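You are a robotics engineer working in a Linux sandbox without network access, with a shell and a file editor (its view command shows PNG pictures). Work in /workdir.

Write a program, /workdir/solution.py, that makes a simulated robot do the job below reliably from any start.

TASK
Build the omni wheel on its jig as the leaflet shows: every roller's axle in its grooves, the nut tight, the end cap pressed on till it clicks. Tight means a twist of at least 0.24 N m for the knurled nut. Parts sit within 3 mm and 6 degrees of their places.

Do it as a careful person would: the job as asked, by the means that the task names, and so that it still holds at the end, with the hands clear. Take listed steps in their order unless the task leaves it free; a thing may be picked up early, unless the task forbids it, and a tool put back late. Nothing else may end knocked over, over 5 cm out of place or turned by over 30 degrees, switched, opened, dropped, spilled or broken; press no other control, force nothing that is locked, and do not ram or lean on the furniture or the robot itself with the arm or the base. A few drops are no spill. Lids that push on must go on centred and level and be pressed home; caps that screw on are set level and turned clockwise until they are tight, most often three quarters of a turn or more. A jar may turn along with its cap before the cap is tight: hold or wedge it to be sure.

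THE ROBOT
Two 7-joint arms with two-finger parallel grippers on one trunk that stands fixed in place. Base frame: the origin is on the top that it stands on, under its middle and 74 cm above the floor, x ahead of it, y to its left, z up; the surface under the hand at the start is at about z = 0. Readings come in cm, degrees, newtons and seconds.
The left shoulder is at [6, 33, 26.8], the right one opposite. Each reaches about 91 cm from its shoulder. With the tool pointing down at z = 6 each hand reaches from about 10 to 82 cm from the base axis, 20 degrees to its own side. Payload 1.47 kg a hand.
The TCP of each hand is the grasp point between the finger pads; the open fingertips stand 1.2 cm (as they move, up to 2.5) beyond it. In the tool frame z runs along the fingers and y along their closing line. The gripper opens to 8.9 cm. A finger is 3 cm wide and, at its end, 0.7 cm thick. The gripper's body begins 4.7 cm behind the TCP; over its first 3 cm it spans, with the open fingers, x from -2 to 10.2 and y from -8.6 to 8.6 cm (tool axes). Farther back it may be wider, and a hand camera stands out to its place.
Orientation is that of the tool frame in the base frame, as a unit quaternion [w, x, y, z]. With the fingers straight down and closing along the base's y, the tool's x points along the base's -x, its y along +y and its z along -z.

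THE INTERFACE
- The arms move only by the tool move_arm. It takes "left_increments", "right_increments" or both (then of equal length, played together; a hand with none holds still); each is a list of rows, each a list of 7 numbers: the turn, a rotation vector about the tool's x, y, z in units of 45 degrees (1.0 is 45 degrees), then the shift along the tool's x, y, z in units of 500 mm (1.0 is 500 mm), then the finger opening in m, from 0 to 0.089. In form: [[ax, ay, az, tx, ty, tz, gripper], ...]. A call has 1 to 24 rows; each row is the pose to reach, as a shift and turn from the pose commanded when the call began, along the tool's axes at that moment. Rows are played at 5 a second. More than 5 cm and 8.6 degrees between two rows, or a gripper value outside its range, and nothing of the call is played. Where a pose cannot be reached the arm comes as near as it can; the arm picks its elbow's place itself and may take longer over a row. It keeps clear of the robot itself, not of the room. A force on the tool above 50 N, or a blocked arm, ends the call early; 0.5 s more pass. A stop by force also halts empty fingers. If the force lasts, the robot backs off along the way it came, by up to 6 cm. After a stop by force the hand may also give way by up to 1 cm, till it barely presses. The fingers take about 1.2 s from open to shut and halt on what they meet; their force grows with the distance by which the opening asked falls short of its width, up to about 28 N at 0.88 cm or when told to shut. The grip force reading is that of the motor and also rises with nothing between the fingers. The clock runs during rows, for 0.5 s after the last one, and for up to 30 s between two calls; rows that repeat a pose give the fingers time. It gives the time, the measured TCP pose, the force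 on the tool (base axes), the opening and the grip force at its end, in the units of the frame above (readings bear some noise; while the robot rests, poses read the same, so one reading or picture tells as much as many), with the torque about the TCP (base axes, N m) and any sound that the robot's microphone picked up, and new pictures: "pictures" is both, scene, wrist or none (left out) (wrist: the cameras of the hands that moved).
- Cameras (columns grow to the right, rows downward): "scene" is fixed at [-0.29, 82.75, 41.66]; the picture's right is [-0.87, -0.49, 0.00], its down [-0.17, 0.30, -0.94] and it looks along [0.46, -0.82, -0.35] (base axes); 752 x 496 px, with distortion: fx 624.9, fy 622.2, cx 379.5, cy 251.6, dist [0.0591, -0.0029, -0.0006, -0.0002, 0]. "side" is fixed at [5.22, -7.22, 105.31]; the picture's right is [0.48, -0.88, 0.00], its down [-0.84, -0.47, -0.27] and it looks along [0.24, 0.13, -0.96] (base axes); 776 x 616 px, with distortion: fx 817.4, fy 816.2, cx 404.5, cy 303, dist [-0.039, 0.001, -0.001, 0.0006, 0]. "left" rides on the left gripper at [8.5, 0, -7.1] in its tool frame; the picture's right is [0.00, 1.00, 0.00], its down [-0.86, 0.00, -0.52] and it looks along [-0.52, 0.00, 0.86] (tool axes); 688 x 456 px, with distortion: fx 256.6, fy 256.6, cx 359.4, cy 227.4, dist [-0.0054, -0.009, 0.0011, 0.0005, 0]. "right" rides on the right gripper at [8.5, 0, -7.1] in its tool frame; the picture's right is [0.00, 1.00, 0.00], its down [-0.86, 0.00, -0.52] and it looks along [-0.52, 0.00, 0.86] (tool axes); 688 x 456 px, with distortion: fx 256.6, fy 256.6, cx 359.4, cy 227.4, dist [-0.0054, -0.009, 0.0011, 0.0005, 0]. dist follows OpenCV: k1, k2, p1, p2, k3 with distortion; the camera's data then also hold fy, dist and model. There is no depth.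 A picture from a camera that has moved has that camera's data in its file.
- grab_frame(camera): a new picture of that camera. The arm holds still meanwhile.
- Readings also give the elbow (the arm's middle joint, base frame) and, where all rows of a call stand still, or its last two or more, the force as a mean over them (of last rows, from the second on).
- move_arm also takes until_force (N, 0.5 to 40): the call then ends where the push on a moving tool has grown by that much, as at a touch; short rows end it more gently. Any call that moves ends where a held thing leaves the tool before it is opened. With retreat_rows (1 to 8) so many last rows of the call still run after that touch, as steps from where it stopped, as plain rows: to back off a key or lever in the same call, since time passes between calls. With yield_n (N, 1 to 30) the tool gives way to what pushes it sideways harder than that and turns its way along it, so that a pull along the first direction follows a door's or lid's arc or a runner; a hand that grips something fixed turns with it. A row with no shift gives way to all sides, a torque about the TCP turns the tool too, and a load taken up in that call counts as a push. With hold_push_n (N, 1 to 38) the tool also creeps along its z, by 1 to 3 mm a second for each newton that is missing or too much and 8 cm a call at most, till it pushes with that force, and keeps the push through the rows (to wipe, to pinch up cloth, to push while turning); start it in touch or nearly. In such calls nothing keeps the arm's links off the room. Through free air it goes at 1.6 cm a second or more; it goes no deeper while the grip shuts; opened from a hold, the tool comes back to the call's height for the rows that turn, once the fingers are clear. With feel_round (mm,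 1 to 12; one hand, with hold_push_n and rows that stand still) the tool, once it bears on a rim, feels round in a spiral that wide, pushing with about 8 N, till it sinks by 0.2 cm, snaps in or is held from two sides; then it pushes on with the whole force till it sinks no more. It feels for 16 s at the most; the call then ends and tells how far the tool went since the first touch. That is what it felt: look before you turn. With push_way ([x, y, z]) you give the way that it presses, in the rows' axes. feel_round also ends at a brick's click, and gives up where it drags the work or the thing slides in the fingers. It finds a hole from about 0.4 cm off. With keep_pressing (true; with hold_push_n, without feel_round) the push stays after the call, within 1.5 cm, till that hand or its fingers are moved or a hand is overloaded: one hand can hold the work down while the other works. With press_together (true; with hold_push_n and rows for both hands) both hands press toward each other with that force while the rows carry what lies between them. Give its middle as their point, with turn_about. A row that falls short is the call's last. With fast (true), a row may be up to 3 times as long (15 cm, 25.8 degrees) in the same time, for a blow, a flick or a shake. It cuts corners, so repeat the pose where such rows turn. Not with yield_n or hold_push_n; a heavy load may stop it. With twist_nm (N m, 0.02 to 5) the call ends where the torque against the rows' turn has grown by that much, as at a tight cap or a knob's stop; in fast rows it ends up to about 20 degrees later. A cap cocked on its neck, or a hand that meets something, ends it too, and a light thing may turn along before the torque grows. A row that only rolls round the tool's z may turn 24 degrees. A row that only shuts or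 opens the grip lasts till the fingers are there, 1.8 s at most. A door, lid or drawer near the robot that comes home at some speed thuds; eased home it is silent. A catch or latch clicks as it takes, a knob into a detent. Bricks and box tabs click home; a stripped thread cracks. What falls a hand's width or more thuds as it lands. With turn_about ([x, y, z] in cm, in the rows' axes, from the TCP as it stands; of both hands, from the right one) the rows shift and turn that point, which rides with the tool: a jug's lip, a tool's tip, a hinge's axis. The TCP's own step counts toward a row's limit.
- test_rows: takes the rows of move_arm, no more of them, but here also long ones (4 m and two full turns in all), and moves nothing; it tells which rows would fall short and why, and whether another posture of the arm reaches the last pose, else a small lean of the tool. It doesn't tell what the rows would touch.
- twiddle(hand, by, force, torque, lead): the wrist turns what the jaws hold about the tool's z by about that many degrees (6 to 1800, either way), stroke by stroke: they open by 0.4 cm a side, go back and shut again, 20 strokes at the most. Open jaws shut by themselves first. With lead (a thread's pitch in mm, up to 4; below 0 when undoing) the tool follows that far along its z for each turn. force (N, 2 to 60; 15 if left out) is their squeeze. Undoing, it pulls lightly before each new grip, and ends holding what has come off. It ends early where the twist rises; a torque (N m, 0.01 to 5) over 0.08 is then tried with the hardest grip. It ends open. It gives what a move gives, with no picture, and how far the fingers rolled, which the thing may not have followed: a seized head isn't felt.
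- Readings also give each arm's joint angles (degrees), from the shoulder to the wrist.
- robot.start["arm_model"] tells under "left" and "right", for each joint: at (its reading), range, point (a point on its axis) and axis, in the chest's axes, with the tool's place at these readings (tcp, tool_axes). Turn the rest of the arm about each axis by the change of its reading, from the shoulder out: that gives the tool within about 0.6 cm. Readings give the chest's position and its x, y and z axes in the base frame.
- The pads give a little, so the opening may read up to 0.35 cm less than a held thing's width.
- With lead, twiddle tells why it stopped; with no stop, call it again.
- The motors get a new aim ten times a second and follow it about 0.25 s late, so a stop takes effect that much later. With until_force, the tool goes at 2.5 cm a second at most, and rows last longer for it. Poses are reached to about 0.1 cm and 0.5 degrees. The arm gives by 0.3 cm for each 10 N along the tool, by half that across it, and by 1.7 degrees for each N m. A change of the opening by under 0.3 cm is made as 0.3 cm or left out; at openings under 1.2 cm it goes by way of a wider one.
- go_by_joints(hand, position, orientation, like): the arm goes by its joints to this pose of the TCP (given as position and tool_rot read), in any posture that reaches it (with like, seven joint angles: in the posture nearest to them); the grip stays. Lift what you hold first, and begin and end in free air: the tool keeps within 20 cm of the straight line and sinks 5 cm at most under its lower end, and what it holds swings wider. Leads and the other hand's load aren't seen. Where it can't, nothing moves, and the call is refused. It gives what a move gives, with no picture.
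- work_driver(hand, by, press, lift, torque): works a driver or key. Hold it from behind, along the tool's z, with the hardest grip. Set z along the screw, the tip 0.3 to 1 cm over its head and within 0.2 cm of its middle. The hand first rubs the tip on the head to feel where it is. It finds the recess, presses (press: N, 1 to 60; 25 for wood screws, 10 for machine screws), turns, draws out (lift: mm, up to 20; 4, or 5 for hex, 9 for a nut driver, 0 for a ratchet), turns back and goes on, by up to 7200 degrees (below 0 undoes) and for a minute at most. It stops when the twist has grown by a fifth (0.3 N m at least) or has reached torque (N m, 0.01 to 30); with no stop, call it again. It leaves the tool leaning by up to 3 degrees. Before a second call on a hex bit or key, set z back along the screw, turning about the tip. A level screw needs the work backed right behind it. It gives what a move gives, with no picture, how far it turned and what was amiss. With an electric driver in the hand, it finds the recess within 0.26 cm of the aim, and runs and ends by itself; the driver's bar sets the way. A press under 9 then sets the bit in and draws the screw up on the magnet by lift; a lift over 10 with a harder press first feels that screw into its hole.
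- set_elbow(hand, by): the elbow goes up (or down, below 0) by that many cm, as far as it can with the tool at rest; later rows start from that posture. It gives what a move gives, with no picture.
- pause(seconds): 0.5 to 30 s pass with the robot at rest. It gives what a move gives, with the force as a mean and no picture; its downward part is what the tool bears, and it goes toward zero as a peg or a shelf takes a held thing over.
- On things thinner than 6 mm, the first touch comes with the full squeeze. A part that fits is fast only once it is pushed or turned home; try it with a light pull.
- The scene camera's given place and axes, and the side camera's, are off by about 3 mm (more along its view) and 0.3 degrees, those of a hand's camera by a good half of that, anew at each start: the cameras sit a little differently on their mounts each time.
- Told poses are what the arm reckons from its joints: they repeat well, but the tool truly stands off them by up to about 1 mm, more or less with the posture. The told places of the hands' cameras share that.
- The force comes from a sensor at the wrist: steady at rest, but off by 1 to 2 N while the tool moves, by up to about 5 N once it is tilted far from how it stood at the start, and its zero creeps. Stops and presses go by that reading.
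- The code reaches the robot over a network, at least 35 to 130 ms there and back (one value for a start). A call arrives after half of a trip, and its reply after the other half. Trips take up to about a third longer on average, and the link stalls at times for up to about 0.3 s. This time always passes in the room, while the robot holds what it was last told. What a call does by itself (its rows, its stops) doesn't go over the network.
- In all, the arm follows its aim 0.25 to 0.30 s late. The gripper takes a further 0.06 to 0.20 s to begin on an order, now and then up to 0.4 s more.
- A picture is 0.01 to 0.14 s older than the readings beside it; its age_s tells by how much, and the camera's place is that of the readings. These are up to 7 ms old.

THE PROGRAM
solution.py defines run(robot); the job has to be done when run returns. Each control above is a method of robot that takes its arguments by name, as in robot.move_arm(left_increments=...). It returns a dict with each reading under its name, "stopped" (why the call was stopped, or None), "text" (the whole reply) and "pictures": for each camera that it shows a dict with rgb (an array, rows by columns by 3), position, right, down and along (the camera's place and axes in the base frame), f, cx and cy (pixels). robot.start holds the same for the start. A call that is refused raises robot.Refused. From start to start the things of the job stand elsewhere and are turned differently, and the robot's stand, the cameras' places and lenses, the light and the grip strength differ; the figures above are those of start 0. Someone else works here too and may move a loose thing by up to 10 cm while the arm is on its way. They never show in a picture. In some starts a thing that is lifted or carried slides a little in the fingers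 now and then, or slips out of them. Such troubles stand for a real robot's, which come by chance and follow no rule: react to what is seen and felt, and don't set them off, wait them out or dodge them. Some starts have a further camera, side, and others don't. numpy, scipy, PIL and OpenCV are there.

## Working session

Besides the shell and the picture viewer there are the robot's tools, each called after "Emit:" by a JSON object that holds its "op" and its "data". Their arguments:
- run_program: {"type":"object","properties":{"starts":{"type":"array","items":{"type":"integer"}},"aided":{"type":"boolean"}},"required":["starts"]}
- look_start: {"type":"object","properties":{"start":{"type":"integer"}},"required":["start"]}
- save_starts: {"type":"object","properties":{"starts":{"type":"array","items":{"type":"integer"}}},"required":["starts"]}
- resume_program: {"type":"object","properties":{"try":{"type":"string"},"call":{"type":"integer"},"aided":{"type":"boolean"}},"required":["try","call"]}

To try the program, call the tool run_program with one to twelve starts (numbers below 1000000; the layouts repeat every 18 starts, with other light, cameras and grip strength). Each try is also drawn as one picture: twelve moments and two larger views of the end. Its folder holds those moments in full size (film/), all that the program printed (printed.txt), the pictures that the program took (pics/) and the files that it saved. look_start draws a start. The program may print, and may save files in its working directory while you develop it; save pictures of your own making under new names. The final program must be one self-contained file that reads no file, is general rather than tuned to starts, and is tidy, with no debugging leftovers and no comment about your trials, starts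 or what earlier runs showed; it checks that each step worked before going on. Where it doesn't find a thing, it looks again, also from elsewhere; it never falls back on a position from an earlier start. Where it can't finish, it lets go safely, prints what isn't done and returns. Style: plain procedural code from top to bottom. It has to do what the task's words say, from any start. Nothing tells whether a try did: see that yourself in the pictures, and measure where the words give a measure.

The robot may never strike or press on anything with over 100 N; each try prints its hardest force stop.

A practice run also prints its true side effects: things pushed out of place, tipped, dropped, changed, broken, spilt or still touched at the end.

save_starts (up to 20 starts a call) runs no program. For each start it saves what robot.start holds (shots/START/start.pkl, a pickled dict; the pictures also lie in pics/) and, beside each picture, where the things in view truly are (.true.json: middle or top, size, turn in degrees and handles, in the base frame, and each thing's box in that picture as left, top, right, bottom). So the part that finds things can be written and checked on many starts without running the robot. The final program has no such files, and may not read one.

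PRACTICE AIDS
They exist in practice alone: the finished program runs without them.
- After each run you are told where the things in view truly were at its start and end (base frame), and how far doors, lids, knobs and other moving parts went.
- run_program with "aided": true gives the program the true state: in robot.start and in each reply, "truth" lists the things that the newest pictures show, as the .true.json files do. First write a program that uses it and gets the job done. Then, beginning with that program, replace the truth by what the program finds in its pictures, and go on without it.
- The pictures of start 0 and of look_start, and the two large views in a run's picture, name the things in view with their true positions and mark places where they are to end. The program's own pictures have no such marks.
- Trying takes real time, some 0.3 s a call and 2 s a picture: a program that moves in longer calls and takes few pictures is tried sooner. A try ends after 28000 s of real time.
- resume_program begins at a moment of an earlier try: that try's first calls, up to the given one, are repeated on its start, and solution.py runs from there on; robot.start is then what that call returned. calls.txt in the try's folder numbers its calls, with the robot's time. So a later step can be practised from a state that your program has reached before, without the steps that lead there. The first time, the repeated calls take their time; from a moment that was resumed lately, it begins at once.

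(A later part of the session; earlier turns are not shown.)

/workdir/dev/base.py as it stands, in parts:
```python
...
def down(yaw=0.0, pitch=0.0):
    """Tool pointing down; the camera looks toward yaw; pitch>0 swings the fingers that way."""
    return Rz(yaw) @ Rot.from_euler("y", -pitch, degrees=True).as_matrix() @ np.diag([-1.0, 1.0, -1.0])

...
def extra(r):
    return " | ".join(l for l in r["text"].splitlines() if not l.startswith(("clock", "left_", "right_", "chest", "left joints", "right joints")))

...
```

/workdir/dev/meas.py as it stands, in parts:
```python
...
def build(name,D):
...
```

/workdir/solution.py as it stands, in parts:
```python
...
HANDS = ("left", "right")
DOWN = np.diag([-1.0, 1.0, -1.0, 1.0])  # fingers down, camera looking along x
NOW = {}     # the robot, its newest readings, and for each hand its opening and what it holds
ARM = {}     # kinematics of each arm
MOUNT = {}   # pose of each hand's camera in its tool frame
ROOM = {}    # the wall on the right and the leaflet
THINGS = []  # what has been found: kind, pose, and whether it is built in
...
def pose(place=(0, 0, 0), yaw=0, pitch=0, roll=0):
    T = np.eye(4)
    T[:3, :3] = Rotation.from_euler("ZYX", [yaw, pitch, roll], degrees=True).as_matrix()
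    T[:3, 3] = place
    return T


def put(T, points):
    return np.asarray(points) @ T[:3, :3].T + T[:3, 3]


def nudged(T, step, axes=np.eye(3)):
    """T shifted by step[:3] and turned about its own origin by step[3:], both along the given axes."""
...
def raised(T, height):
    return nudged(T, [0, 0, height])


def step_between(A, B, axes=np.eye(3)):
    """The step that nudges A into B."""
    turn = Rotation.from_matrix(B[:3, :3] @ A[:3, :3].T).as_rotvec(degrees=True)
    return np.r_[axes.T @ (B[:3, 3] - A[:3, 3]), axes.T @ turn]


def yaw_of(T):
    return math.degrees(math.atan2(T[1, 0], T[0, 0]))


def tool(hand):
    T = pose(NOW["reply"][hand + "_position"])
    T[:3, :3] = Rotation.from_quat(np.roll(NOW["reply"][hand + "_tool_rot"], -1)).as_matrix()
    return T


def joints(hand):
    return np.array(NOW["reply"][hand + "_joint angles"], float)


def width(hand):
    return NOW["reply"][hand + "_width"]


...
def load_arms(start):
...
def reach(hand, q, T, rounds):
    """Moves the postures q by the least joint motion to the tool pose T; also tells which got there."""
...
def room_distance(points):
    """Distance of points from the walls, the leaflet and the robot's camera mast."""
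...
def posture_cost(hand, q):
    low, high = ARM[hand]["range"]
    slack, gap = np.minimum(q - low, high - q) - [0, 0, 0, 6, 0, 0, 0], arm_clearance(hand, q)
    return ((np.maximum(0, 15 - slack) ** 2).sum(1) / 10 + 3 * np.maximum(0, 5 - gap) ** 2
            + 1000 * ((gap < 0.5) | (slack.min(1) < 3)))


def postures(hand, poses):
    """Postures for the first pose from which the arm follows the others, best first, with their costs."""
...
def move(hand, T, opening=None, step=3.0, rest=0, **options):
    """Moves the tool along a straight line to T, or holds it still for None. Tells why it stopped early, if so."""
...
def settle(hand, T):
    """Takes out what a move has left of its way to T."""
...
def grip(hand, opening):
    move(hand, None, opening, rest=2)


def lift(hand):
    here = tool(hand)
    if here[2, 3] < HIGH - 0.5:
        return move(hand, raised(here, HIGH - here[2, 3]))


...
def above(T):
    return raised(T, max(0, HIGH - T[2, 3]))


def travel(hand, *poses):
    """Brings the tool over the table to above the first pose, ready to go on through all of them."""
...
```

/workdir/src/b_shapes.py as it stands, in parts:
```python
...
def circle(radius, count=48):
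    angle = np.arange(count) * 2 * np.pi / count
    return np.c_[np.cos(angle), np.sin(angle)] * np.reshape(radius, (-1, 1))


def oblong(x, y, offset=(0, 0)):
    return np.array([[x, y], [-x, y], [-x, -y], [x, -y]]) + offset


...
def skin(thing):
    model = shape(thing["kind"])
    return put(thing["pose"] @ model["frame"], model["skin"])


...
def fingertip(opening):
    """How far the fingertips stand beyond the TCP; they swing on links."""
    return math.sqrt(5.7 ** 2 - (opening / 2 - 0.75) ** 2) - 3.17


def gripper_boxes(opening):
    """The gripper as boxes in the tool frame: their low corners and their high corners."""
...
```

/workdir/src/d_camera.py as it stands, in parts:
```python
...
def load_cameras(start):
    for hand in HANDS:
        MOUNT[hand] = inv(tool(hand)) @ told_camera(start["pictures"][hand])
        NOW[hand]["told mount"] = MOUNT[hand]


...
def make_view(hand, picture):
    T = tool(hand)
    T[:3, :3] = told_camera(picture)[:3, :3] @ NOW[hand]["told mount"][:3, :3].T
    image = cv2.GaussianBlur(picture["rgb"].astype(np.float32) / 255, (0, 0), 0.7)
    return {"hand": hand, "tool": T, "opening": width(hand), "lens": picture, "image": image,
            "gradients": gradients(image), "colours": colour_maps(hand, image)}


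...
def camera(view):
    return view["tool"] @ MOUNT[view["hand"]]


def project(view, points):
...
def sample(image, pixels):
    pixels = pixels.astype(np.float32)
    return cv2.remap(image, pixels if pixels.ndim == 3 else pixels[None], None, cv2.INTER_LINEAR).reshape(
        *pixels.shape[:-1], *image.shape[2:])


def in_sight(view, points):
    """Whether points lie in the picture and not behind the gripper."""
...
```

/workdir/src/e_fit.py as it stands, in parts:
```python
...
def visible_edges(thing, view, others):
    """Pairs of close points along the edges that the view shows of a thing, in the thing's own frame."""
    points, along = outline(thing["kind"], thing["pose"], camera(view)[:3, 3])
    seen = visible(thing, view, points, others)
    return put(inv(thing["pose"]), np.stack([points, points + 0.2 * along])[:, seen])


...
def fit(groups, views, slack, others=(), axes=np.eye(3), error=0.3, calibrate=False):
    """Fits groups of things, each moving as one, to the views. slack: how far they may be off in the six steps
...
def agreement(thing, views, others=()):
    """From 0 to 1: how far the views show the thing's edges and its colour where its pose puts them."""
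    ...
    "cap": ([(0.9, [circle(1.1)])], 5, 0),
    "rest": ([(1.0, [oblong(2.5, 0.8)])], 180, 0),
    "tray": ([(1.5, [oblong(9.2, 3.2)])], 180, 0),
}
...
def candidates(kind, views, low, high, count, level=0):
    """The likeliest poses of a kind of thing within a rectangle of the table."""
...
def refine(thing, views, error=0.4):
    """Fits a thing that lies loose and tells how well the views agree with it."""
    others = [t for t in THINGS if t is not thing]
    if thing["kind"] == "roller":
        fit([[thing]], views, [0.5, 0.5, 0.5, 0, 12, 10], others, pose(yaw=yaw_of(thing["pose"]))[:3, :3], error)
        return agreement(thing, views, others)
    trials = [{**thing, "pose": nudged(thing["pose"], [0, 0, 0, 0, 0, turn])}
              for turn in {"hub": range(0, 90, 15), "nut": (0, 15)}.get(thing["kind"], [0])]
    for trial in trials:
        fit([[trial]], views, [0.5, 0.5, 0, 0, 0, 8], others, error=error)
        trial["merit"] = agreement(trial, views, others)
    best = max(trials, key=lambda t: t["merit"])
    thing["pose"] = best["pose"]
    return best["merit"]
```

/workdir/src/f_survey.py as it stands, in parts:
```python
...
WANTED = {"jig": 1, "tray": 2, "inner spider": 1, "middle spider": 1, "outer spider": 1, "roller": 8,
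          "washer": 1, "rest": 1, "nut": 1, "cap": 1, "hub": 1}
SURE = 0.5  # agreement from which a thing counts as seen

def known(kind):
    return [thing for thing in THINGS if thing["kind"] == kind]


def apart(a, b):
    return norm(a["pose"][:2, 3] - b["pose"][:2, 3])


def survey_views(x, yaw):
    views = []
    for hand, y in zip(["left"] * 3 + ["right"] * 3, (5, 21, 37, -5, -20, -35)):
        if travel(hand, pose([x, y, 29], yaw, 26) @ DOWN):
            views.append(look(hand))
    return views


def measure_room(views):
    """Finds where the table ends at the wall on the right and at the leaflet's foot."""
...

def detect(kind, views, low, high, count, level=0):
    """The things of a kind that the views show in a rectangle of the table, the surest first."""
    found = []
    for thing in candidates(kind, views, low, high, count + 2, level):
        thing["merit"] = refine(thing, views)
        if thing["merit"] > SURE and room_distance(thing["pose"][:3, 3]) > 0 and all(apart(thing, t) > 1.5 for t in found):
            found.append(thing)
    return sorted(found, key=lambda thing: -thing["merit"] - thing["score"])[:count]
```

```bash
cd /workdir; python3 - <<'E'
s=open('src/e_fit.py').read()
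s=s.replace('''    "rest": ([(1.0, [oblong(2.5, 0.8)])], 180, 0),
''','')
s=s.replace('''    others = [t for t in THINGS if t is not thing]
''','''    others = [t for t in THINGS if t is not thing]
    views = sorted(views, key=lambda view: norm((camera(view) - thing["pose"])[:3, 3])
                   + 99 * (not in_sight(view, thing["pose"][None, :3, 3])[0]))[:3]
''')
open('src/e_fit.py','w').write(s)
s=open('src/f_survey.py').read()
s=s.replace('''"washer": 1, "rest": 1, "nut"''','''"washer": 1, "nut"''').replace('SURE = 0.5','SURE = 0.38')
s=s[:s.index('def detect')]+'''def detect(kind, views, low, high, count, level=0):
    """Adds up to so many things of a kind that the views show in a rectangle of the table and that aren't known."""
    found = []
    for thing in candidates(kind, views, low, high, count + len(known(kind)) + 2, level):
        if len(found) < count and room_distance(thing["pose"][:3, 3]) > 0 and all(apart(thing, t) > 1.5 for t in known(kind)):
            merit = refine(thing, views)
            log("detect", kind, describe(thing), "score %.2f merit %.2f" % (thing["score"], merit))  # dbg
            if merit > SURE and all(apart(thing, t) > 1.5 for t in known(kind)):
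                found.append(thing)
                THINGS.append(thing)
    return found


def add_rest(washer, views):
    """The wooden rest under the washer shows by its two ends."""
    yaws = range(0, 180, 5)
    ends = np.array([put(pose(washer["pose"][:3, 3], yaw), oblong(2.25, 0.55) @ np.eye(2, 3)) for yaw in yaws])
    wood = sum(sample(view["colours"]["wood"], project(view, ends)) * in_sight(view, ends) for view in views).sum(1)
    THINGS.append({"kind": "rest", "pose": pose(washer["pose"][:3, 3] * [1, 1, 0], yaws[wood.argmax()])})


def calibrate(hand, survey):
    """Finds the true mount of a hand's camera from looks at the jig from all round; gives the jig's pose by it."""
    jig, near = known("jig")[0], []
    for yaw in (0, -90, 180, 90) if hand == "left" else (0, 90, 180, -90):
        T = pose(jig["pose"][:3, 3], yaw) @ pose([3, 0, 14]) @ DOWN
        if travel(hand, T) and not move(hand, T):
            near.append(look(hand))
    views, marks = near + [view for view in survey if view["hand"] == hand], [dict(jig)]
    for thing in [dict(t) for t in THINGS if "spider" in t["kind"]]:
        fit([[thing]], near, [0.3, 0.3, 0, 0, 0, 2], error=0.5)
        if agreement(thing, near) > 0.3:
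            marks.append(thing)
    for error in (0.5, 0.15):
        fit([[t] for t in marks], views, [0.3, 0.3, 0, 0, 0, 2], known("roller"), error=error, calibrate=True)
    log("calibrate", hand, len(near), step_between(NOW[hand]["told mount"], MOUNT[hand], MOUNT[hand][:3, :3]).round(3),  # dbg
        [(describe(t), round(agreement(t, near), 2)) for t in marks])  # dbg
    return marks[0]["pose"]


def survey():
    """Finds the room, the jig and the parts, and brings both hands and their cameras into one frame."""
    ROOM.update(wall=-53.0, leaflet=pose([43, 0, 0]))
    views, low, high = survey_views(31, 0), (-3, -58), (56, 52)
    measure_room(views)
    for kind, count in WANTED.items():
        THINGS.extend(candidates(kind, views, low, high, count) if kind == "jig" or "spider" in kind else [])
    jigs = [calibrate(hand, views) for hand in HANDS]
    for hand, jig in zip(HANDS, jigs):
        NOW[hand]["offset"] = (np.mean(jigs, 0) - jig)[:3, 3]
    for view in views:
        view["tool"] = nudged(view["tool"], NOW[view["hand"]]["offset"])
    THINGS[:] = [{"kind": "jig", "pose": nudged(jigs[0], step_between(*jigs) / 2), "built": True}]
    for kind, count in list(WANTED.items())[1:]:
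        detect(kind, views, low, high, count)
    for washer in known("washer"):
        add_rest(washer, views)


'''
open('src/f_survey.py','w').write(s)
E
cat > src/g_pick.py <<'E'
# ---------------------------------------------------------------- picking up

# Width between the fingers, height of the grip on the part, how far the fingertips go beyond it, and turns.
GRIPS = {
    "hub": (2.17, 4.3, 1.5, range(0, 360, 90)),
    "inner spider": (4.84, 1.05, 0.5, range(0, 360, 90)),
    "middle spider": (4.84, 2.2, 0.6, range(45, 360, 90)),
    "outer spider": (4.84, 0.5, 0.3, range(45, 360, 90)),
    "roller": (2.75, 0, 0.65, (0, 180)),
    "washer": (3.8, 0.2, 0.5, range(0, 360, 15)),
    "nut": (3.46, 0.7, 0.45, range(15, 360, 30)),
    "cap": (2.2, 0.7, 0.35, range(0, 360, 15)),
}
HOVER = 5.5


def obstacles(place, things):
    """Points on the room and on things around a place."""
    grid = place * [1, 1, 0] + np.mgrid[-15:15:0.6, -15:15:0.6, 0.3:20:0.6].reshape(3, -1).T
    points = np.vstack([grid[abs(room_distance(grid) + 0.1) < 0.4]] + [skin(thing) for thing in things])
    points = points[norm(points[:, :2] - place[:2], axis=1) < np.minimum(16, 6 + 1.6 * points[:, 2])]
    return points.astype(np.float32)


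def gripper_gap(T, opening, points):
    """The least gap between the points and the gripper on its way along its own axis to T."""
    low, high = gripper_boxes(opening)
    points = put(inv(T), points)
    points = points[points[:, 2] < np.where(norm(points[:, :2], axis=1) < opening / 2 + 4, 4, -1)][:, None]
    outside = np.maximum(points - high, np.c_[low[:, :2], np.full(len(low), -99)] - points)
    return (norm(np.maximum(outside, 0), axis=2) + np.minimum(outside.max(2), 0)).min(initial=2)


def grasps(thing, things):
    """Ways to grip a thing clear of the others, the best first: cost, tool pose and opening on the way down."""
    closed, height, beyond, yaws = GRIPS[thing["kind"]]
    is_roller, found = thing["kind"] == "roller", []
    points = obstacles(thing["pose"][:3, 3], [t for t in things if t is not thing])
    ways = itertools.product(yaws, (0, -15, 15, -30, 30) if is_roller or thing["kind"] in ("nut", "cap") else [0],
                             (0, -12, 12, -24, 24, -36, 36) if is_roller else [0], (0, -0.7, 0.7) if is_roller else [0])
    for awkward, yaw, pitch, roll, shift in sorted((abs(p) * 1.2 + abs(r) * 0.4 + abs(s) * 15, y, p, r, s) for y, p, r, s in ways):
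        if len(found) > 7 and awkward > sorted(way[0] for way in found)[7]:
            break
        T = thing["pose"] @ pose([0, 0, height], yaw) @ pose([shift, 0, 0], 0, pitch, roll) @ DOWN
        T = T @ pose([0, 0, beyond - fingertip(closed)])
        tips = put(T, np.c_[oblong(1.5, closed / 2 + 0.9), np.full(4, fingertip(closed))])
        if tips[:, 2].min() < 0.12 or T[2, 2] > -0.7:
            continue
        for play in (1.6, 0.8):
            gap = min(gripper_gap(T, closed + play, points), gripper_gap(T, closed, points) + 0.1)
            if gap > 0.03:
                found.append((awkward + 6 * (play < 1) + 150 * max(0, 0.6 - gap) ** 2, T, closed + play))
            if gap > 0.5:
                break
    return sorted(found, key=lambda way: way[0])


def backed(T, distance):
    return T @ pose([0, 0, -distance])


def plan_grasp(thing, hands=HANDS):
    """The best hand, tool pose and opening for a thing, or None."""
    best, least = None, 1000
    for cost, T, opening in grasps(thing, THINGS)[:24]:
        for hand in hands:
            if cost < least and all(norm(step_between(T, failed)) > 3 for failed in thing.get("failed", [])):
                costs = postures(hand, [above(backed(T, HOVER)), backed(T, HOVER), T])[1]
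                total = cost + costs.min(initial=1000) + norm(T[:2, 3] - ARM[hand]["point"][0, :2]) / 8
                if total < least:
                    best, least = (hand, T, opening), total
    log("plan", thing["kind"], best and (best[0], step_between(thing["pose"] @ DOWN, best[1]).round(1), best[2]), "cost %.0f" % least)  # dbg
    return best


def clear_to_go(hand, T):
    """Whether the arm can go straight on to T with the gripper clear of everything."""
    q, ok = reach(hand, joints(hand)[None], T, 10)
    points = obstacles(T[:3, 3], THINGS)
    return ok[0] and posture_cost(hand, q)[0] < 100 and all(
        gripper_gap(nudged(T, share * step_between(T, tool(hand))), NOW[hand]["opening"], points) > 1 for share in (0, 0.3, 0.6))


def side_look(hand, T):
    """A second look from a little to one side of T."""
    for x, y in ((-5, 5), (-5, -5), (-7, 0), (0, 6), (0, -6)):
        aside = T @ pose([x, y, -1.5])
        if clear_to_go(hand, aside) and not move(hand, aside):
            return [look(hand)]
    return []


def pick(thing):
    """Looks at a thing closely, grips it and lifts it. Gives the hand, or None."""
    plan = plan_grasp(thing)
    if not plan:
        return None
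    hand, T, opening = plan
    lift(hand)
    if not travel(hand, backed(T, HOVER), T):
        return None
    grip_on_thing = inv(thing["pose"]) @ T
    move(hand, backed(T, HOVER), opening)
    views = side_look(hand, backed(T, HOVER)) if thing["kind"] == "roller" else []
    if views:
        move(hand, backed(T, HOVER))
    views.append(look(hand))
    before = describe(thing)  # dbg
    merit = refine(thing, views, 0.3)
    log("pick", before, "->", describe(thing), "merit %.2f" % merit, versus(thing))  # dbg
    draw("pick", [thing], views)  # dbg
    if merit < SURE:
        return None
    T = thing["pose"] @ grip_on_thing
    move(hand, backed(T, 2.5))
    if move(hand, T, step=0.3, until_force=5):
        return None
    settle(hand, T)
    closed = GRIPS[thing["kind"]][0]
    grip(hand, closed - 1.1)
    log("gripped", width(hand), NOW["reply"][hand + "_gripper_force"], NOW["reply"][hand + "_force"])  # dbg
    if abs(width(hand) - closed + 0.15) > 0.45:
        return None
    held = inv(tool(hand)) @ thing["pose"]
    held[1, 3] = 0
    NOW[hand].update(thing=thing, held=held)
    move(hand, backed(tool(hand), 3), step=1)
    lift(hand)
    return hand


E
cat > src/h_place.py <<'E'
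# ---------------------------------------------------------------- building in

STUD_TOP = 11.74
# Height of each part when built in, height above that at which it first meets the wheel, and at which it is let go.
STACK = {"hub": (2.68, 1.41, 0), "inner spider": (3.26, 5.31, 1.5), "middle spider": (4.91, 3.66, 0),
         "outer spider": (7.83, 0.74, 0), "washer": (8.71, 3.03, 0.45), "nut": (9.11, 2.63, 2.0), "cap": (10.55, 1.2, 0)}


def built(kind=None):
    return [thing for thing in THINGS if thing.get("built") and kind in (None, thing["kind"])]


def seat(kind, slot):
    """Where a part belongs, from the parts built in so far."""
    if kind == "roller":
        spider_kind, turn, axle = ("inner spider", 0, 1.41) if slot < 4 else ("middle spider", 45, 2.68)
        return built(spider_kind)[0]["pose"] @ pose(yaw=turn + 90 * slot) @ pose([SEAT, 0, axle], 90)
    under = [thing for thing in built() if thing["kind"] in ("jig", "hub") or "spider" in thing["kind"]]
    centre = (built("hub") or under)[0]["pose"][:2, 3]
    return pose([*centre, STACK[kind][0]], yaw_of(under[-1]["pose"]))


def variants(kind, slot, held):
    """Poses in a part's seat that differ only by its symmetry, each with a cost."""
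    if kind == "roller":
        roll = math.degrees(math.atan2(-held[2, 1], -held[2, 2]))
        return [(abs(lean - best) / 2, pose(roll=lean) @ pose(yaw=flip) @ pose(roll=roll))
                for best in [24 if slot < 4 else 14] for lean in (best, best + 8) for flip in (0, 180)]
    return [(0, pose(yaw=yaw)) for yaw in range(0, 360, 90 if kind == "hub" or "spider" in kind else 45)]


def check_grip(hand, view):
    """Measures how the part sits in the fingers."""
    thing = NOW[hand]["thing"]
    thing["pose"] = view["tool"] @ NOW[hand]["held"]
    slack = [0.2, 0.05, 0.03, 0.5, 0.7, 1.5] if thing["kind"] in ("roller", "nut", "cap", "washer") else [0.2, 0.1, 0.1, 1, 2, 2]
    fit([[thing]], [view], slack, built(), view["tool"][:3, :3], 0.25)
    merit, held = agreement(thing, [view], built()), inv(view["tool"]) @ thing["pose"]
    log("  grip", step_between(NOW[hand]["held"], held), "merit %.2f" % merit, versus(thing))  # dbg
    NOW[hand]["held"] = held
    return merit


def check_wheel(view, kind):
    """Measures where the wheel stands as seen from this posture of the arm."""
    core = [thing for thing in built() if thing["kind"] != "roller"]
    group = [t for t in core if "spider" in t["kind"]][-1:] if kind == "roller" else core[1:] or core
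    before = group[0]["pose"]  # dbg
    fit([group], [view], [0.1, 0.1, 0.02, 0, 0, 1 if kind == "roller" else 0.2], THINGS, error=0.2)
    log("  wheel", step_between(before, group[0]["pose"]), [round(agreement(t, [view], THINGS), 2) for t in group])  # dbg


def insert(hand, slot):
    thing = NOW[hand]["thing"]
    kind = thing["kind"]
    _, entry, release = (0, 1.15, 0) if kind == "roller" else STACK[kind]

    def aim(height):
        return raised(seat(kind, slot) @ variant @ inv(NOW[hand]["held"]), height)

    options, points = [], obstacles(seat(kind, slot)[:3, 3], [t for t in THINGS if t is not thing])
    for cost, variant in variants(kind, slot, NOW[hand]["held"]):
        gap = gripper_gap(aim(release), width(hand) + 0.6, points)
        costs = postures(hand, [above(aim(0)), aim(entry + 3), aim(0)])[1]
        options.append((cost + costs.min(initial=1000) + 100 * max(0, 0.5 - gap) ** 2, gap, variant))
    cost, gap, variant = min(options, key=lambda option: option[0])
    log("insert", kind, slot, "cost %.0f gap %.2f" % (cost, gap), [round(o[0]) for o in options])  # dbg
    if not travel(hand, aim(0)):
        return False
    clear = 4 if kind == "roller" else max(entry + 2, STUD_TOP + 1 - STACK[kind][0]) if kind != "hub" else entry + 2
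    for height in (clear, entry + 0.5):
        move(hand, aim(height), step=2 if height == clear else 0.6, **({} if height == clear else {"until_force": 5}))
        view = look(hand)
        check_grip(hand, view)
        check_wheel(view, kind)
        draw("insert", [thing] + built(), [view])  # dbg
        move(hand, aim(height))
    settle(hand, aim(entry + 0.3))
    log("  miss", step_between(tool(hand), aim(entry + 0.3)))  # dbg
    stopped = move(hand, aim(max(release, entry - 0.6) - 0.1), step=0.08, until_force=4)
    log("  at", step_between(aim(0), tool(hand)), forces(hand))  # dbg
    if stopped and step_between(aim(0), tool(hand))[2] > entry - 0.3:
        move(hand, None, rest=3, hold_push_n=8, feel_round=3, push_way=(tool(hand)[:3, :3].T @ [0, 0, -1]).tolist())
        log("  felt", step_between(aim(0), tool(hand)), forces(hand))  # dbg
    left = step_between(aim(0), tool(hand))[2]
    if left > release + 1.2:
        move(hand, raised(tool(hand), release + 1 - left), step=0.25, until_force=6)
    left = step_between(aim(0), tool(hand))[2]
    move(hand, raised(tool(hand), release - 0.15 - left), step=0.08, until_force=4)
    log("  down", step_between(aim(0), tool(hand)), forces(hand))  # dbg
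    checkpoint("in_" + kind)  # dbg
    if kind in ("nut", "cap"):
        return True
    grip(hand, GRIPS[kind][0] + 0.55)
    thing.update(pose=seat(kind, slot) @ variant, built=True)
    THINGS.append(THINGS.pop(next(i for i, t in enumerate(THINGS) if t is thing)))
    move(hand, backed(tool(hand), 2), step=0.5)
    move(hand, raised(tool(hand), 4))
    views = [look(hand)]
    views += side_look(hand, tool(hand)) if kind != "roller" else []
    before = thing["pose"]
    if kind == "roller":
        fit([[thing]], views, [0.1, 0.1, 0.1, 0, 2, 2], THINGS, pose(yaw=yaw_of(before))[:3, :3], 0.2)
    else:
        fit([[thing]], views, [0.1, 0.1, 0.3, 0.5, 0.5, 3], THINGS, error=0.25)
    log("  placed", step_between(before, thing["pose"]), "merit %.2f" % agreement(thing, views, THINGS), versus(thing))  # dbg
    draw("placed", built(), views)  # dbg
    return True


E
cat > src/z_run.py <<'E'
ORDER = [("hub", 0), ("inner spider", 0), *[("roller", k) for k in range(4)], ("middle spider", 0),
         *[("roller", k) for k in range(4, 8)], ("outer spider", 0), ("washer", 0), ("nut", 0)]


def run(robot):
    NOW.update(robot=robot, reply=robot.start)
    if not restore():
        for hand in HANDS:
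            NOW[hand] = {"opening": 8.9, "offset": np.zeros(3)}
        load_arms(robot.start)
        load_cameras(robot.start)
        survey()
    for kind, slot in ORDER[len(built()) - 1:]:
        checkpoint("step%d" % len(built()))
        loose = sorted((t for t in known(kind) if not t.get("built")), key=lambda t: apart(t, built()[0]))
        hand = None
        for thing in loose[:3]:
            hand = pick(thing)
            if hand:
                break
        if not hand or not insert(hand, slot):
            print("failed at", kind)
            return
E
cat > dev/hooks.py <<'E'
# ---- dev hooks
import pickle, time, os
np.set_printoptions(precision=2, suppress=True, linewidth=220)
_LOG = open("log.txt", "w")
_N = [0]
_TRUTH = [[]]
_T0 = time.time()
_NAMES = {'drive hub': 'hub', 'clamp washer': 'washer', 'knurled nut': 'nut', 'end cap': 'cap', 'roller holder': 'tray', 'washer rest': 'rest'}
_MID = {'hub': 4.53, 'inner spider': .825, 'middle spider': 1.46, 'outer spider': .44, 'washer': .2, 'nut': .7, 'cap': .8, 'roller': 0}
def log(*a):
    print("[%d t%.0f r%.0f]" % (_N[0], NOW["reply"].get("clock", 0), time.time() - _T0), *a, file=_LOG, flush=True)
def describe(t):
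    T = t["pose"]
    return "(%.2f %.2f %.2f y%.1f t%.1f)" % (*T[:3, 3], yaw_of(T), math.degrees(math.asin(np.clip(T[2, 0], -1, 1))) if t["kind"] == "roller" else math.degrees(math.acos(min(1, T[2, 2]))))
def versus(t):
    ts = [u for u in _TRUTH[0] if _NAMES.get(u["name"], u["name"]) == t["kind"]]
    if not ts: return ""
    c = put(t["pose"], [0, 0, _MID[t["kind"]]])
    u = min(ts, key=lambda u: norm(c - u["centre"]))
    return "| true-est %s dyaw %.1f tilt %s" % (u["centre"] - c, (u["yaw"] - yaw_of(t["pose"]) + 45) % 90 - 45, u.get("tilt"))
def forces(h):
    return "F %s M %s w %.2f" % (NOW["reply"][h + "_force"], NOW["reply"][h + "_wrist_torque"], width(h))
def draw(name, things, views):
    ims = []
    for v in views:
        pts = [project(v, put(t["pose"], visible_edges(t, v, THINGS)[0])) for t in things]
        al = np.vstack(pts)
        if not len(al): al = np.array([[0, 0], [688, 456.]])
        lo, hi = al.min(0), al.max(0); mid = (lo + hi) / 2; s = 600 / max(130, max(hi - lo) + 30)
        A = np.array([[s, 0, 300 - s * mid[0]], [0, s, 300 - s * mid[1]]])
        im = cv2.warpAffine((255 * (v["lens"]["rgb"][..., ::-1] / 255.) ** .65).astype(np.uint8), A, (600, 600), flags=cv2.INTER_CUBIC)
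        for k, P in enumerate(pts):
            for p in P: cv2.circle(im, tuple(np.round((p * s + A[:, 2]) * 8).astype(int)), 7, (0, 255, 0) if k == 0 else (0, 255, 255), -1, 16, 3)
        cv2.putText(im, "%d %s" % (_N[0], name), (5, 20), 0, .6, (0, 0, 255), 2)
        ims.append(im)
    for k, im in enumerate(ims): cv2.imwrite("d%03d_%s%d.jpg" % (_N[0], name, k), im)
    pickle.dump({"views": [{k: v[k] for k in ("hand", "tool", "opening", "lens")} for v in views], "things": things, "state": _state(), "truth": _TRUTH[0]}, open("d%03d_%s.pkl" % (_N[0], name), "wb"))
def _state():
    return {"NOW": {k: v for k, v in NOW.items() if k not in ("robot", "reply")}, "reply": {k: v for k, v in NOW["reply"].items() if k != "pictures"}, "ARM": ARM, "MOUNT": MOUNT, "ROOM": ROOM, "THINGS": THINGS, "N": _N[0]}
def checkpoint(name):
    log("checkpoint", name)
    pickle.dump(_state(), open("c%03d.pkl" % _N[0], "wb"))
def restore():
    if not RESUME: return False
    s = pickle.load(open(RESUME, "rb"))
    NOW.update(s["NOW"]); ARM.update(s["ARM"]); MOUNT.update(s["MOUNT"]); ROOM.update(s["ROOM"]); THINGS[:] = s["THINGS"]; _N[0] = s["N"]
    NOW["reply"] = s["reply"]
    return True
def _extra(r):
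    return " | ".join(l for l in r["text"].splitlines() if not l.startswith(("clock", "left_", "right_", "chest", "left joints", "right joints", "head pan")))
_call = call
def call(name, **a):
    try:
        r = _call(name, **a)
    except NOW["robot"].Refused as e:
        _N[0] += REFUSED_COUNTS
        log("      REFUSED", name, str(e)[:200])
        raise
    _N[0] += 1
    ex = _extra(r)
    if ex or r["stopped"]:
        log("      %s stopped=%s | %s" % (name, r["stopped"], ex[:500]))
    return r
REFUSED_COUNTS = 0
def look(hand):
    r = NOW["robot"].grab_frame(camera=hand)
    _N[0] += 1
    _TRUTH[0] = r.get("truth", [])
    return make_view(hand, r["pictures"][hand])
E
cat > dev/build.sh <<'E'
#!/bin/bash
# build.sh [resume.pkl] [extra.py]
cd /workdir
cat src/*.py dev/hooks.py > solution.py
if [ -n "$1" ]; then echo "RESUME = '/workdir/$1'" >> solution.py; else echo "RESUME = None" >> solution.py; fi
if [ -n "$2" ]; then cat $2 >> solution.py; fi
python3 -m py_compile solution.py && wc -l solution.py
E
chmod +x dev/build.sh; dev/build.sh
```

```text
1132 solution.py
```

Emit:
{"op": "run_program", "data": {"starts": [0], "aided": true}}

```text
start 0: the program ran to its end; ended at 490 s after 298 calls; force stops 0; side effects: none; picture: runs/009_start0/film.png
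truly, at the start (base frame, cm): drive hub middle [40.3, 11.0, 4.5], turned -108.0 degrees; inner spider middle [15.8, -6.8, 0.8], turned -14.0 degrees; middle spider middle [40.5, -10.9, 1.5], turned -90.0 degrees; outer spider middle [32.1, -28.8, 0.5], turned -17.0 degrees; clamp washer middle [43.6, 19.7, 1.2], turned -107.0 degrees; roller middle [24.8, 35.6, 2.0], turned -95.0 degrees; roller middle [22.8, 18.2, 1.5], turned 19.0 degrees; roller middle [5.7, 13.7, 1.4], turned 14.0 degrees; roller middle [45.3, 1.1, 1.4], turned 1.0 degrees; roller middle [31.8, 12.9, 1.4], turned 98.0 degrees; roller middle [35.5, 27.9, 2.0], turned -93.0 degrees; roller middle [35.2, 23.3, 2.0], turned -93.0 degrees; roller middle [20.7, 3.6, 1.4], turned 70.0 degrees; knurled nut middle [49.8, 32.0, 0.7], turned -73.0 degrees; end cap middle [31.4, -6.0, 0.8], turned -104.0 degrees; washer rest middle [43.6, 19.7, 0.9], turned -107.0 degrees
truly, at the end (base frame, cm): drive hub middle [29.0, 5.5, 7.3], turned -90.0 degrees; inner spider middle [29.0, 5.4, 4.2], turned 0.0 degrees; middle spider middle [28.9, 5.4, 6.5], turned -89.0 degrees; outer spider middle [32.1, -28.8, 0.5], turned -17.0 degrees; clamp washer middle [43.6, 19.7, 1.2], turned -107.0 degrees; roller middle [24.8, 35.6, 2.0], turned -95.0 degrees; roller middle [24.1, 5.4, 4.9], turned 0.0 degrees; roller middle [5.7, 13.7, 1.4], turned 14.0 degrees; roller middle [29.0, 0.6, 4.9], turned 90.0 degrees; roller middle [31.8, 12.9, 1.4], turned 98.0 degrees; roller middle [32.4, 8.9, 7.8], turned -134.0 degrees; roller middle [33.9, 5.4, 4.9], turned -180.0 degrees; roller middle [29.0, 10.3, 4.9], turned -89.0 degrees; knurled nut middle [49.8, 32.0, 0.7], turned -73.0 degrees; end cap middle [31.4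, -6.0, 0.8], turned -104.0 degrees; roller holder middle [35.3, 25.6, 1.1], turned -93.0 degrees
failed at roller
```

```bash
cd /workdir; cat runs/009_start0/log.txt | cut -c1-330
```

```text
[30 t59 r61] calibrate left 4 [-0.04 -0.   -0.12 -0.04  0.1  -0.  ] [('(29.06 5.52 -0.00 y0.1 t0.0)', np.float64(0.85)), ('(15.88 -6.82 -0.00 y75.9 t0.0)', np.float64(0.71)), ('(40.60 -10.82 0.00 y0.7 t0.0)', np.float64(0.71)), ('(32.24 -28.77 0.00 y72.9 t0.0)', np.float64(0.75))]
[47 t92 r91] calibrate right 4 [-0.13  0.13 -0.23 -0.04 -0.03 -0.09] [('(29.01 5.50 0.00 y0.0 t0.0)', np.float64(0.9)), ('(15.76 -6.81 0.00 y75.7 t0.0)', np.float64(0.77)), ('(40.51 -10.89 0.00 y0.4 t0.0)', np.float64(0.77)), ('(32.06 -28.79 0.00 y72.9 t0.0)', np.float64(0.79))]
[47 t92 r94] detect tray (24.23 28.76 0.00 y85.6 t0.0) score 1.28 merit 0.73
[47 t92 r94] detect tray (35.29 25.57 0.00 y87.3 t0.0) score 1.13 merit 0.74
[47 t92 r96] detect inner spider (15.77 -6.84 -0.00 y75.7 t0.0) score 1.57 merit 0.73
[47 t92 r98] detect middle spider (40.54 -10.89 -0.00 y0.4 t0.0) score 1.38 merit 0.67
[47 t92 r100] detect outer spider (32.08 -28.79 0.00 y72.9 t0.0) score 1.59 merit 0.83
[47 t92 r101] detect roller (45.36 1.15 1.29 y92.6 t2.2) score 1.59 merit 0.71
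[47 t92 r102] detect roller (20.80 3.62 1.26 y160.0 t1.7) score 1.54 merit 0.66
[47 t92 r102] detect roller (5.81 13.68 1.34 y105.5 t-3.3) score 1.51 merit 0.66
[47 t92 r102] detect roller (31.78 12.90 1.30 y7.9 t1.3) score 1.49 merit 0.66
[47 t92 r102] detect roller (22.83 18.22 1.29 y113.6 t13.9) score 1.44 merit 0.67
[47 t92 r102] detect roller (35.40 27.90 1.81 y-3.4 t3.5) score 1.43 merit 0.82
[47 t92 r102] detect roller (24.75 35.63 1.81 y-4.2 t-0.6) score 1.40 merit 0.84
[47 t92 r102] detect roller (35.14 23.32 1.94 y-2.4 t2.8) score 1.38 merit 0.75
[47 t92 r103] detect washer (43.63 19.72 1.00 y-0.0 t0.0) score 1.50 merit 0.77
[47 t92 r103] detect nut (49.78 32.04 -0.00 y18.2 t0.0) score 1.60 merit 0.60
[47 t92 r104] detect cap (31.38 -5.98 -0.00 y-0.0 t0.0) score 1.68 merit 0.89
[47 t92 r106] detect hub (40.30 10.98 0.00 y72.8 t0.0) score 1.02 merit 0.75
[47 t92 r106] checkpoint step1
[47 t92 r106] plan hub ('right', array([  0. ,   0. ,   5.3,   0. ,   0. , 180. ]), 3.77) cost 9
[51 t113 r122] pick (40.30 10.98 0.00 y72.8 t0.0) -> (40.30 11.02 0.00 y158.0 t0.0) merit 0.65 | true-est [-0.   -0.02 -0.03] dyaw 4.0 tilt 0
[57 t123 r130] gripped 2.21 27.7 [-0.1, 0.1, 0.1]
[59 t126 r133] insert hub 0 cost 2 gap 1.71 [4, 3, 2, 6]
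[62 t129 r136]   grip [ 0.04  0.03 -0.08 -0.62  0.87 -1.19] merit 0.55 | true-est [-0.02  0.   -0.08] dyaw -1.5 tilt 0
[62 t129 r136]   wheel [-0.04  0.02  0.01 -0.    0.    0.26] [np.float64(0.71)]
[65 t131 r140]   grip [-0.03  0.04  0.01 -0.36 -0.13 -0.33] merit 0.58 | true-est [-0.    0.03 -0.12] dyaw -1.5 tilt 1
[65 t131 r140]   wheel [-0.01 -0.02  0.01  0.    0.    0.13] [np.float64(0.68)]
[69 t135 r143]   miss [-0.01 -0.02  0.02 -0.28  0.03 -0.17]
[70 t137 r146]       move_arm stopped=stopped in row 8 (right hand): the force on the tool changed by as much as was asked; the commanded pose now lies on the row's line, as far along as the tool got | stopped in row 8 (right hand): the force on the tool changed by as much as was asked; the commanded pose now lies on the row's l
[70 t137 r146]   at [-0.    0.03  1.38  0.17  0.09  0.05] F [-0.4, -0.3, -1.4] M [0.01, 0.04, 0.01] w 2.21
[71 t155 r165]       move_arm stopped=None | the right tool went since the first touch: [-0.06, -0.11, -0.02]
[71 t155 r165]   felt [-0.04 -0.07  0.2   0.86  0.2   0.97] F [8.7, -2.2, 6.9] M [0.05, -0.23, 0.12] w 2.21
[72 t156 r166]       move_arm stopped=stopped in row 4 (right hand): the force on the tool changed by as much as was asked; the commanded pose now lies on the row's line, as far along as the tool got | stopped in row 4 (right hand): the force on the tool changed by as much as was asked; the commanded pose now lies on the row's l
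[72 t156 r166]   down [-0.04 -0.07  0.2   0.86  0.2   0.74] F [0.4, 0.1, 0.3] M [0.01, -0.03, 0.02] w 2.21
[72 t156 r166] checkpoint in_hub
[78 t161 r172]   placed [ 0.01 -0.04  0.18 -0.2  -0.15 -0.88] merit 0.66 | true-est [ 0.02  0.02 -0.09] dyaw 0.4 tilt 0
[78 t161 r172] checkpoint step2
[78 t161 r172] plan inner spider ('left', array([0. , 0. , 2.8, 0. , 0. , 0. ]), 6.4399999999999995) cost 10
[83 t174 r182] pick (15.77 -6.84 -0.00 y75.7 t0.0) -> (15.83 -6.88 -0.00 y75.8 t0.0) merit 0.79 | true-est [-0.03  0.08 -0.02] dyaw 0.2 tilt 0
[89 t182 r188] gripped 4.81 27.8 [0.1, 0.1, 0.1]
[91 t185 r191] insert inner spider 0 cost 37 gap -0.10 [38, 40, 38, 37]
[94 t188 r196]   grip [ 0.02  0.03  0.02  0.   -0.05 -0.44] merit 0.78 | true-est [ 0.04 -0.02  0.1 ] dyaw 0.2 tilt 0
[94 t188 r196]   wheel [-0.02 -0.04  0.   -0.   -0.    0.05] [np.float64(0.55)]
[97 t192 r201]   grip [ 0.01  0.    0.   -0.15  0.14 -0.03] merit 0.74 | true-est [ 0.   -0.05  0.  ] dyaw -0.4 tilt 0
[97 t192 r201]   wheel [-0.01 -0.04 -0.    0.    0.    0.  ] [np.float64(0.47)]
[101 t196 r206]   miss [ 0.    0.07 -0.03 -0.07 -0.14  0.09]
[102 t198 r208]       move_arm stopped=stopped in row 6 (left hand): the force on the tool changed by as much as was asked; the commanded pose now lies on the row's line, as far along as the tool got | stopped in row 6 (left hand): the force on the tool changed by as much as was asked; the commanded pose now lies on the row's li
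[102 t198 r208]   at [-0.02  0.02  5.37  0.07  0.14 -0.09] F [-0.2, 1.0, 0.3] M [0.02, -0.01, 0.01] w 4.81
[103 t214 r232]       move_arm stopped=stopped in row 4 (left hand): it sank and bears again, or is held from two sides; the commanded pose is now the measured one | the left tool went since the first touch: [0.04, 0.19, 0.02] | stopped in row 4 (left hand): it sank and bears again, or is held from two sides; the commanded pose 
[103 t214 r232]   felt [ 0.11  0.22  1.19 -0.5  -0.26 -0.09] F [-0.5, -0.8, 0.3] M [0.0, -0.03, 0.01] w 4.81
[104 t215 r234]   down [ 0.1   0.23  1.33 -0.5  -0.26 -0.09] F [-0.2, -0.9, -1.2] M [-0.02, -0.03, 0.0] w 4.81
[104 t215 r234] checkpoint in_inner spider
[110 t220 r241]   placed [ 0.05  0.19  0.1   0.16 -0.08  0.06] merit 0.77 | true-est [-0.01  0.02  0.01] dyaw 0.3 tilt 0
[110 t220 r241] checkpoint step3
[110 t220 r243] plan roller None cost 1000
[110 t220 r244] plan roller ('left', array([ -0.7,  -0.1,   1.8,  -1.4, -19.5, 178.9]), 4.35) cost 23
[117 t231 r254] pick (20.80 3.62 1.26 y160.0 t1.7) -> (20.79 3.67 1.28 y160.5 t0.6) merit 0.55 | true-est [-0.09 -0.07  0.12] dyaw -0.5 tilt 0
[123 t239 r260] gripped 2.73 26.9 [0.1, 0.1, 0.0]
[125 t241 r264] insert roller 0 cost 28 gap 0.17 [41, 40, 31, 28]
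[128 t247 r273]   grip [-0.03  0.03  0.01 -0.   -0.59 -0.02] merit 0.63 | true-est [0.06 0.01 0.1 ] dyaw -0.4 tilt 19
[128 t247 r273]   wheel [ 0.    0.03 -0.02 -0.    0.    0.24] [np.float64(0.73)]
[131 t249 r277]   grip [-0.01  0.01  0.01 -0.   -0.28  0.43] merit 0.62 | true-est [ 0.   -0.05  0.09] dyaw 0.7 tilt 20
[131 t249 r277]   wheel [ 0.01 -0.02 -0.01 -0.    0.   -0.02] [np.float64(0.76)]
[135 t253 r281]   miss [-0.05 -0.05 -0.    0.21 -0.19  0.03]
[136 t256 r285]   at [ 0.02  0.    0.43 -0.32  0.19 -0.03] F [-0.1, -0.1, 0.1] M [0.05, -0.03, 0.03] w 2.73
[137 t258 r288]   down [ 0.03  0.   -0.13 -0.21  0.19 -0.03] F [-0.4, 0.4, 1.8] M [0.05, -0.03, 0.02] w 2.73
[137 t258 r288] checkpoint in_roller
[141 t262 r293]   placed [ 0.05 -0.08  0.06  0.    0.64  0.01] merit 0.67 | true-est [ 0.02 -0.05  0.08] dyaw 0.1 tilt 14
[141 t262 r293] checkpoint step4
[141 t262 r295] plan roller None cost 1000
[141 t262 r296] plan roller ('left', array([ 0.2, -0.4,  1.8,  0. ,  0. ,  0. ]), 3.55) cost 35
[148 t273 r307] pick (22.83 18.22 1.29 y113.6 t13.9) -> (22.82 18.28 1.34 y113.9 t11.4) merit 0.62 | true-est [-0.02 -0.08  0.16] dyaw -4.9 tilt 28
[154 t280 r314] gripped 2.76 27.5 [-0.2, -0.1, -0.2]
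[156 t283 r318] insert roller 1 cost 10 gap 0.40 [25, 17, 15, 10]
[159 t286 r321]   grip [-0.11  0.03  0.01 -0.   -0.64 -0.44] merit 0.71 | true-est [-0.08 -0.08  0.14] dyaw -0.4 tilt 57
[159 t286 r321]   wheel [-0.   -0.09 -0.01  0.   -0.   -0.25] [np.float64(0.74)]
[162 t289 r325]   grip [ 0.03 -0.01 -0.01 -0.   -0.52 -0.12] merit 0.57 | true-est [-0.03 -0.08  0.15] dyaw -1.1 tilt 57
[162 t289 r325]   wheel [ 0.01  0.03  0.01 -0.   -0.   -0.1 ] [np.float64(0.77)]
[166 t293 r328]   miss [ 0.02  0.03 -0.    0.28 -0.08 -0.07]
[167 t296 r330]   at [-0.02  0.09  0.47  0.39 -0.13  0.09] F [0.1, -0.5, 0.1] M [0.07, 0.06, 0.05] w 2.76
[168 t298 r332]   down [-0.01  0.03 -0.1   0.52 -0.11  0.21] F [-1.1, 1.1, 2.4] M [0.1, 0.04, 0.1] w 2.76
[168 t298 r332] checkpoint in_roller
[172 t302 r337]   placed [ 0.04 -0.06  0.01 -0.96  0.01 -0.81] merit 0.68 | true-est [-0.02 -0.01  0.16] dyaw 1.3 tilt 48
[172 t302 r337] checkpoint step5
[172 t302 r339] plan roller None cost 1000
[172 t302 r340] plan roller ('right', array([ 0. , -0.1,  1.8,  0. ,  0. ,  0. ]), 4.35) cost 11
[180 t318 r353] pick (45.36 1.15 1.29 y92.6 t2.2) -> (45.38 1.13 1.33 y90.1 t0.0) merit 0.73 | true-est [-0.08 -0.03  0.07] dyaw 0.9 tilt 0
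[186 t325 r360] gripped 2.76 28.4 [-0.7, 0.0, 0.4]
[188 t328 r364] insert roller 2 cost 11 gap 0.49 [69, 13, 1004, 11]
[191 t333 r370]   grip [-0.07  0.02  0.02 -0.   -0.7  -0.34] merit 0.73 | true-est [-0.03 -0.09  0.06] dyaw 0.1 tilt 32
[191 t333 r371]   wheel [ 0.07 -0.08  0.03  0.   -0.   -0.08] [np.float64(0.81)]
[194 t336 r374]   grip [ 0.   -0.01  0.01 -0.   -0.17 -0.36] merit 0.67 | true-est [-0.01  0.01  0.07] dyaw 0.2 tilt 33
[194 t336 r374]   wheel [ 0.01 -0.04  0.01  0.    0.    0.  ] [np.float64(0.82)]
[196 t338 r376]   miss [-0.02  0.    0.01 -0.14  0.08  0.17]
[197 t341 r379]   at [-0.02  0.01  0.43 -0.11  0.38  0.31] F [0.0, 0.3, -0.2] M [-0.05, 0.0, 0.01] w 2.76
[198 t343 r381]   down [-0.03  0.01 -0.03 -0.11  0.35  0.42] F [-0.6, -0.2, 2.8] M [0.0, 0.02, 0.01] w 2.76
[198 t343 r381] checkpoint in_roller
[202 t347 r386]   placed [-0.01  0.01  0.04  0.    0.34 -0.04] merit 0.69 | true-est [-0.05  0.01  0.09] dyaw 0.6 tilt 28
[202 t347 r386] checkpoint step6
[202 t347 r388] plan roller None cost 1000
[202 t347 r390] plan roller ('left', array([ -0.1,   0. ,   1.8,  -8.8,   0.2, 179.8]), 3.55) cost 19
[210 t364 r406] pick (35.14 23.32 1.94 y-2.4 t2.8) -> (35.22 23.33 1.83 y-3.1 t0.8) merit 0.74 | true-est [-0.02 -0.03  0.17] dyaw 0.1 tilt 0
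[216 t371 r413] gripped 2.76 27.5 [-0.2, 0.2, -0.1]
[218 t374 r416] insert roller 3 cost 10 gap 0.37 [19, 19, 11, 10]
[221 t379 r421]   grip [-0.1   0.02  0.   -0.   -1.13 -0.62] merit 0.61 | true-est [ 0.01 -0.18  0.13] dyaw 0.6 tilt 32
[221 t379 r421]   wheel [-0.01  0.06 -0.01 -0.   -0.    0.04] [np.float64(0.76)]
[224 t381 r424]   grip [-0.02  0.01  0.02  0.   -0.02 -0.24] merit 0.59 | true-est [ 0.   -0.23  0.13] dyaw -0.5 tilt 32
[224 t381 r424]   wheel [-0.02  0.03 -0.   -0.   -0.    0.  ] [np.float64(0.78)]
[228 t385 r427]   miss [ 0.06  0.03  0.03 -0.15 -0.08  0.03]
[229 t388 r430]   at [-0.   -0.01  0.44 -0.28 -0.15 -0.07] F [-0.3, 0.8, -0.6] M [-0.11, -0.02, 0.07] w 2.76
[230 t390 r433]   down [-0.01  0.05 -0.03 -0.18 -0.05 -0.02] F [-1.3, 1.0, 2.1] M [-0.05, 0.0, 0.07] w 2.76
[230 t390 r433] checkpoint in_roller
[234 t394 r439]   placed [ 0.01  0.03 -0.04  0.7  -0.01 -0.77] merit 0.64 | true-est [-0.03 -0.2   0.17] dyaw 0.3 tilt 30
[234 t394 r439] checkpoint step7
[234 t394 r439] plan middle spider ('left', array([-0. ,  0. ,  3.9, -0. ,  0. , 45. ]), 6.4399999999999995) cost 9
[238 t400 r445] pick (40.54 -10.89 -0.00 y0.4 t0.0) -> (40.58 -10.82 -0.00 y0.6 t0.0) merit 0.77 | true-est [-0.08 -0.08  0.04] dyaw -0.6 tilt 0
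[244 t409 r451] gripped 4.81 27.9 [-0.9, 0.9, 1.9]
[246 t413 r456] insert middle spider 0 cost 2 gap 1.08 [3, 5, 8, 2]
[249 t416 r460]   grip [ 0.09  0.02  0.01  0.12 -0.03 -0.05] merit 0.76 | true-est [-0.06  0.01 -0.03] dyaw 0.5 tilt 0
[249 t416 r460]   wheel [-0.01 -0.01 -0.01 -0.   -0.    0.09] [np.float64(0.12), np.float64(0.52)]
[252 t420 r464]   grip [ 0.    0.   -0.   -0.01  0.01 -0.03] merit 0.78 | true-est [-0.07 -0.08 -0.  ] dyaw 0.4 tilt 0
[252 t420 r464]   wheel [ 0.04 -0.02  0.03 -0.    0.   -0.03] [np.float64(0.17), np.float64(0.57)]
[256 t423 r468]   miss [-0.04 -0.11  0.03  0.39 -0.4  -0.13]
[257 t426 r471]   at [-0.05  0.07  3.02  0.24 -0.21  0.02] F [0.6, 2.3, -0.3] M [0.09, -0.09, 0.01] w 4.81
[259 t430 r477]       move_arm stopped=stopped in row 4 (left hand): the force on the tool changed by as much as was asked; the commanded pose now lies on the row's line, as far along as the tool got | stopped in row 4 (left hand): the force on the tool changed by as much as was asked; the commanded pose now lies on the row's li
[259 t430 r477]   down [-0.02  0.1   0.83  0.04 -0.04  0.02] F [-0.1, 1.2, -1.8] M [0.06, -0.02, 0.0] w 4.81
[259 t430 r477] checkpoint in_middle spider
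[265 t436 r484]   placed [-0.04  0.1   0.15 -0.   -0.21  1.16] merit 0.76 | true-est [-0.05 -0.05 -0.02] dyaw 0.3 tilt 0
[265 t436 r484] checkpoint step8
[265 t436 r489] plan roller None cost 1000
[265 t436 r490] plan roller ('left', array([ -0.1,   0. ,   1.8, -10.8,   0.3, 179.7]), 4.35) cost 11
[272 t449 r500] pick (35.40 27.90 1.81 y-3.4 t3.5) -> (35.47 27.96 1.86 y-3.3 t1.0) merit 0.75 | true-est [ 0.03 -0.06  0.14] dyaw 0.3 tilt 2
[278 t457 r506] gripped 2.76 27.6 [-0.2, 0.1, 0.1]
[280 t460 r508] insert roller 4 cost 22 gap 0.12 [27, 24, 25, 22]
[283 t463 r513]   grip [-0.12  0.03  0.01  0.   -1.2  -0.45] merit 0.63 | true-est [ 0.09 -0.1   0.17] dyaw 0.7 tilt 24
[283 t463 r513]   wheel [ 0.07  0.02 -0.01  0.    0.    0.06] [np.float64(0.74)]
[286 t465 r517]   grip [-0.02 -0.    0.02 -0.   -0.3  -0.11] merit 0.64 | true-est [ 0.06 -0.05  0.11] dyaw 0.2 tilt 24
[286 t465 r517]   wheel [-0.04 -0.01  0.02  0.    0.    0.03] [np.float64(0.75)]
[290 t469 r519]   miss [-0.03  0.01  0.05 -0.15 -0.05  0.4 ]
[291 t472 r522]   at [-0.01 -0.02  0.5   0.15  0.   -0.02] F [-0.2, 0.1, -0.1] M [-0.02, -0.05, 0.02] w 2.76
[292 t474 r524]   down [-0.04  0.01 -0.08  0.2   0.13  0.06] F [-0.7, 0.8, 2.2] M [0.03, 0.04, 0.0] w 2.76
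[292 t474 r524] checkpoint in_roller
[296 t478 r529]   placed [ 0.06 -0.01 -0.04 -0.98 -1.01  0.65] merit 0.63 | true-est [-0.01 -0.03  0.07] dyaw -0.5 tilt 23
[296 t478 r529] checkpoint step9
[296 t478 r534] plan roller None cost 1000
[296 t478 r535] plan roller ('right', array([-0. ,  0.1,  1.8,  0. ,  0. ,  0. ]), 4.35) cost 13
[298 t490 r543] plan roller ('right', array([ -0. ,  -0.4,   1.8,   0.5, -18.8, 179. ]), 4.35) cost 24
```

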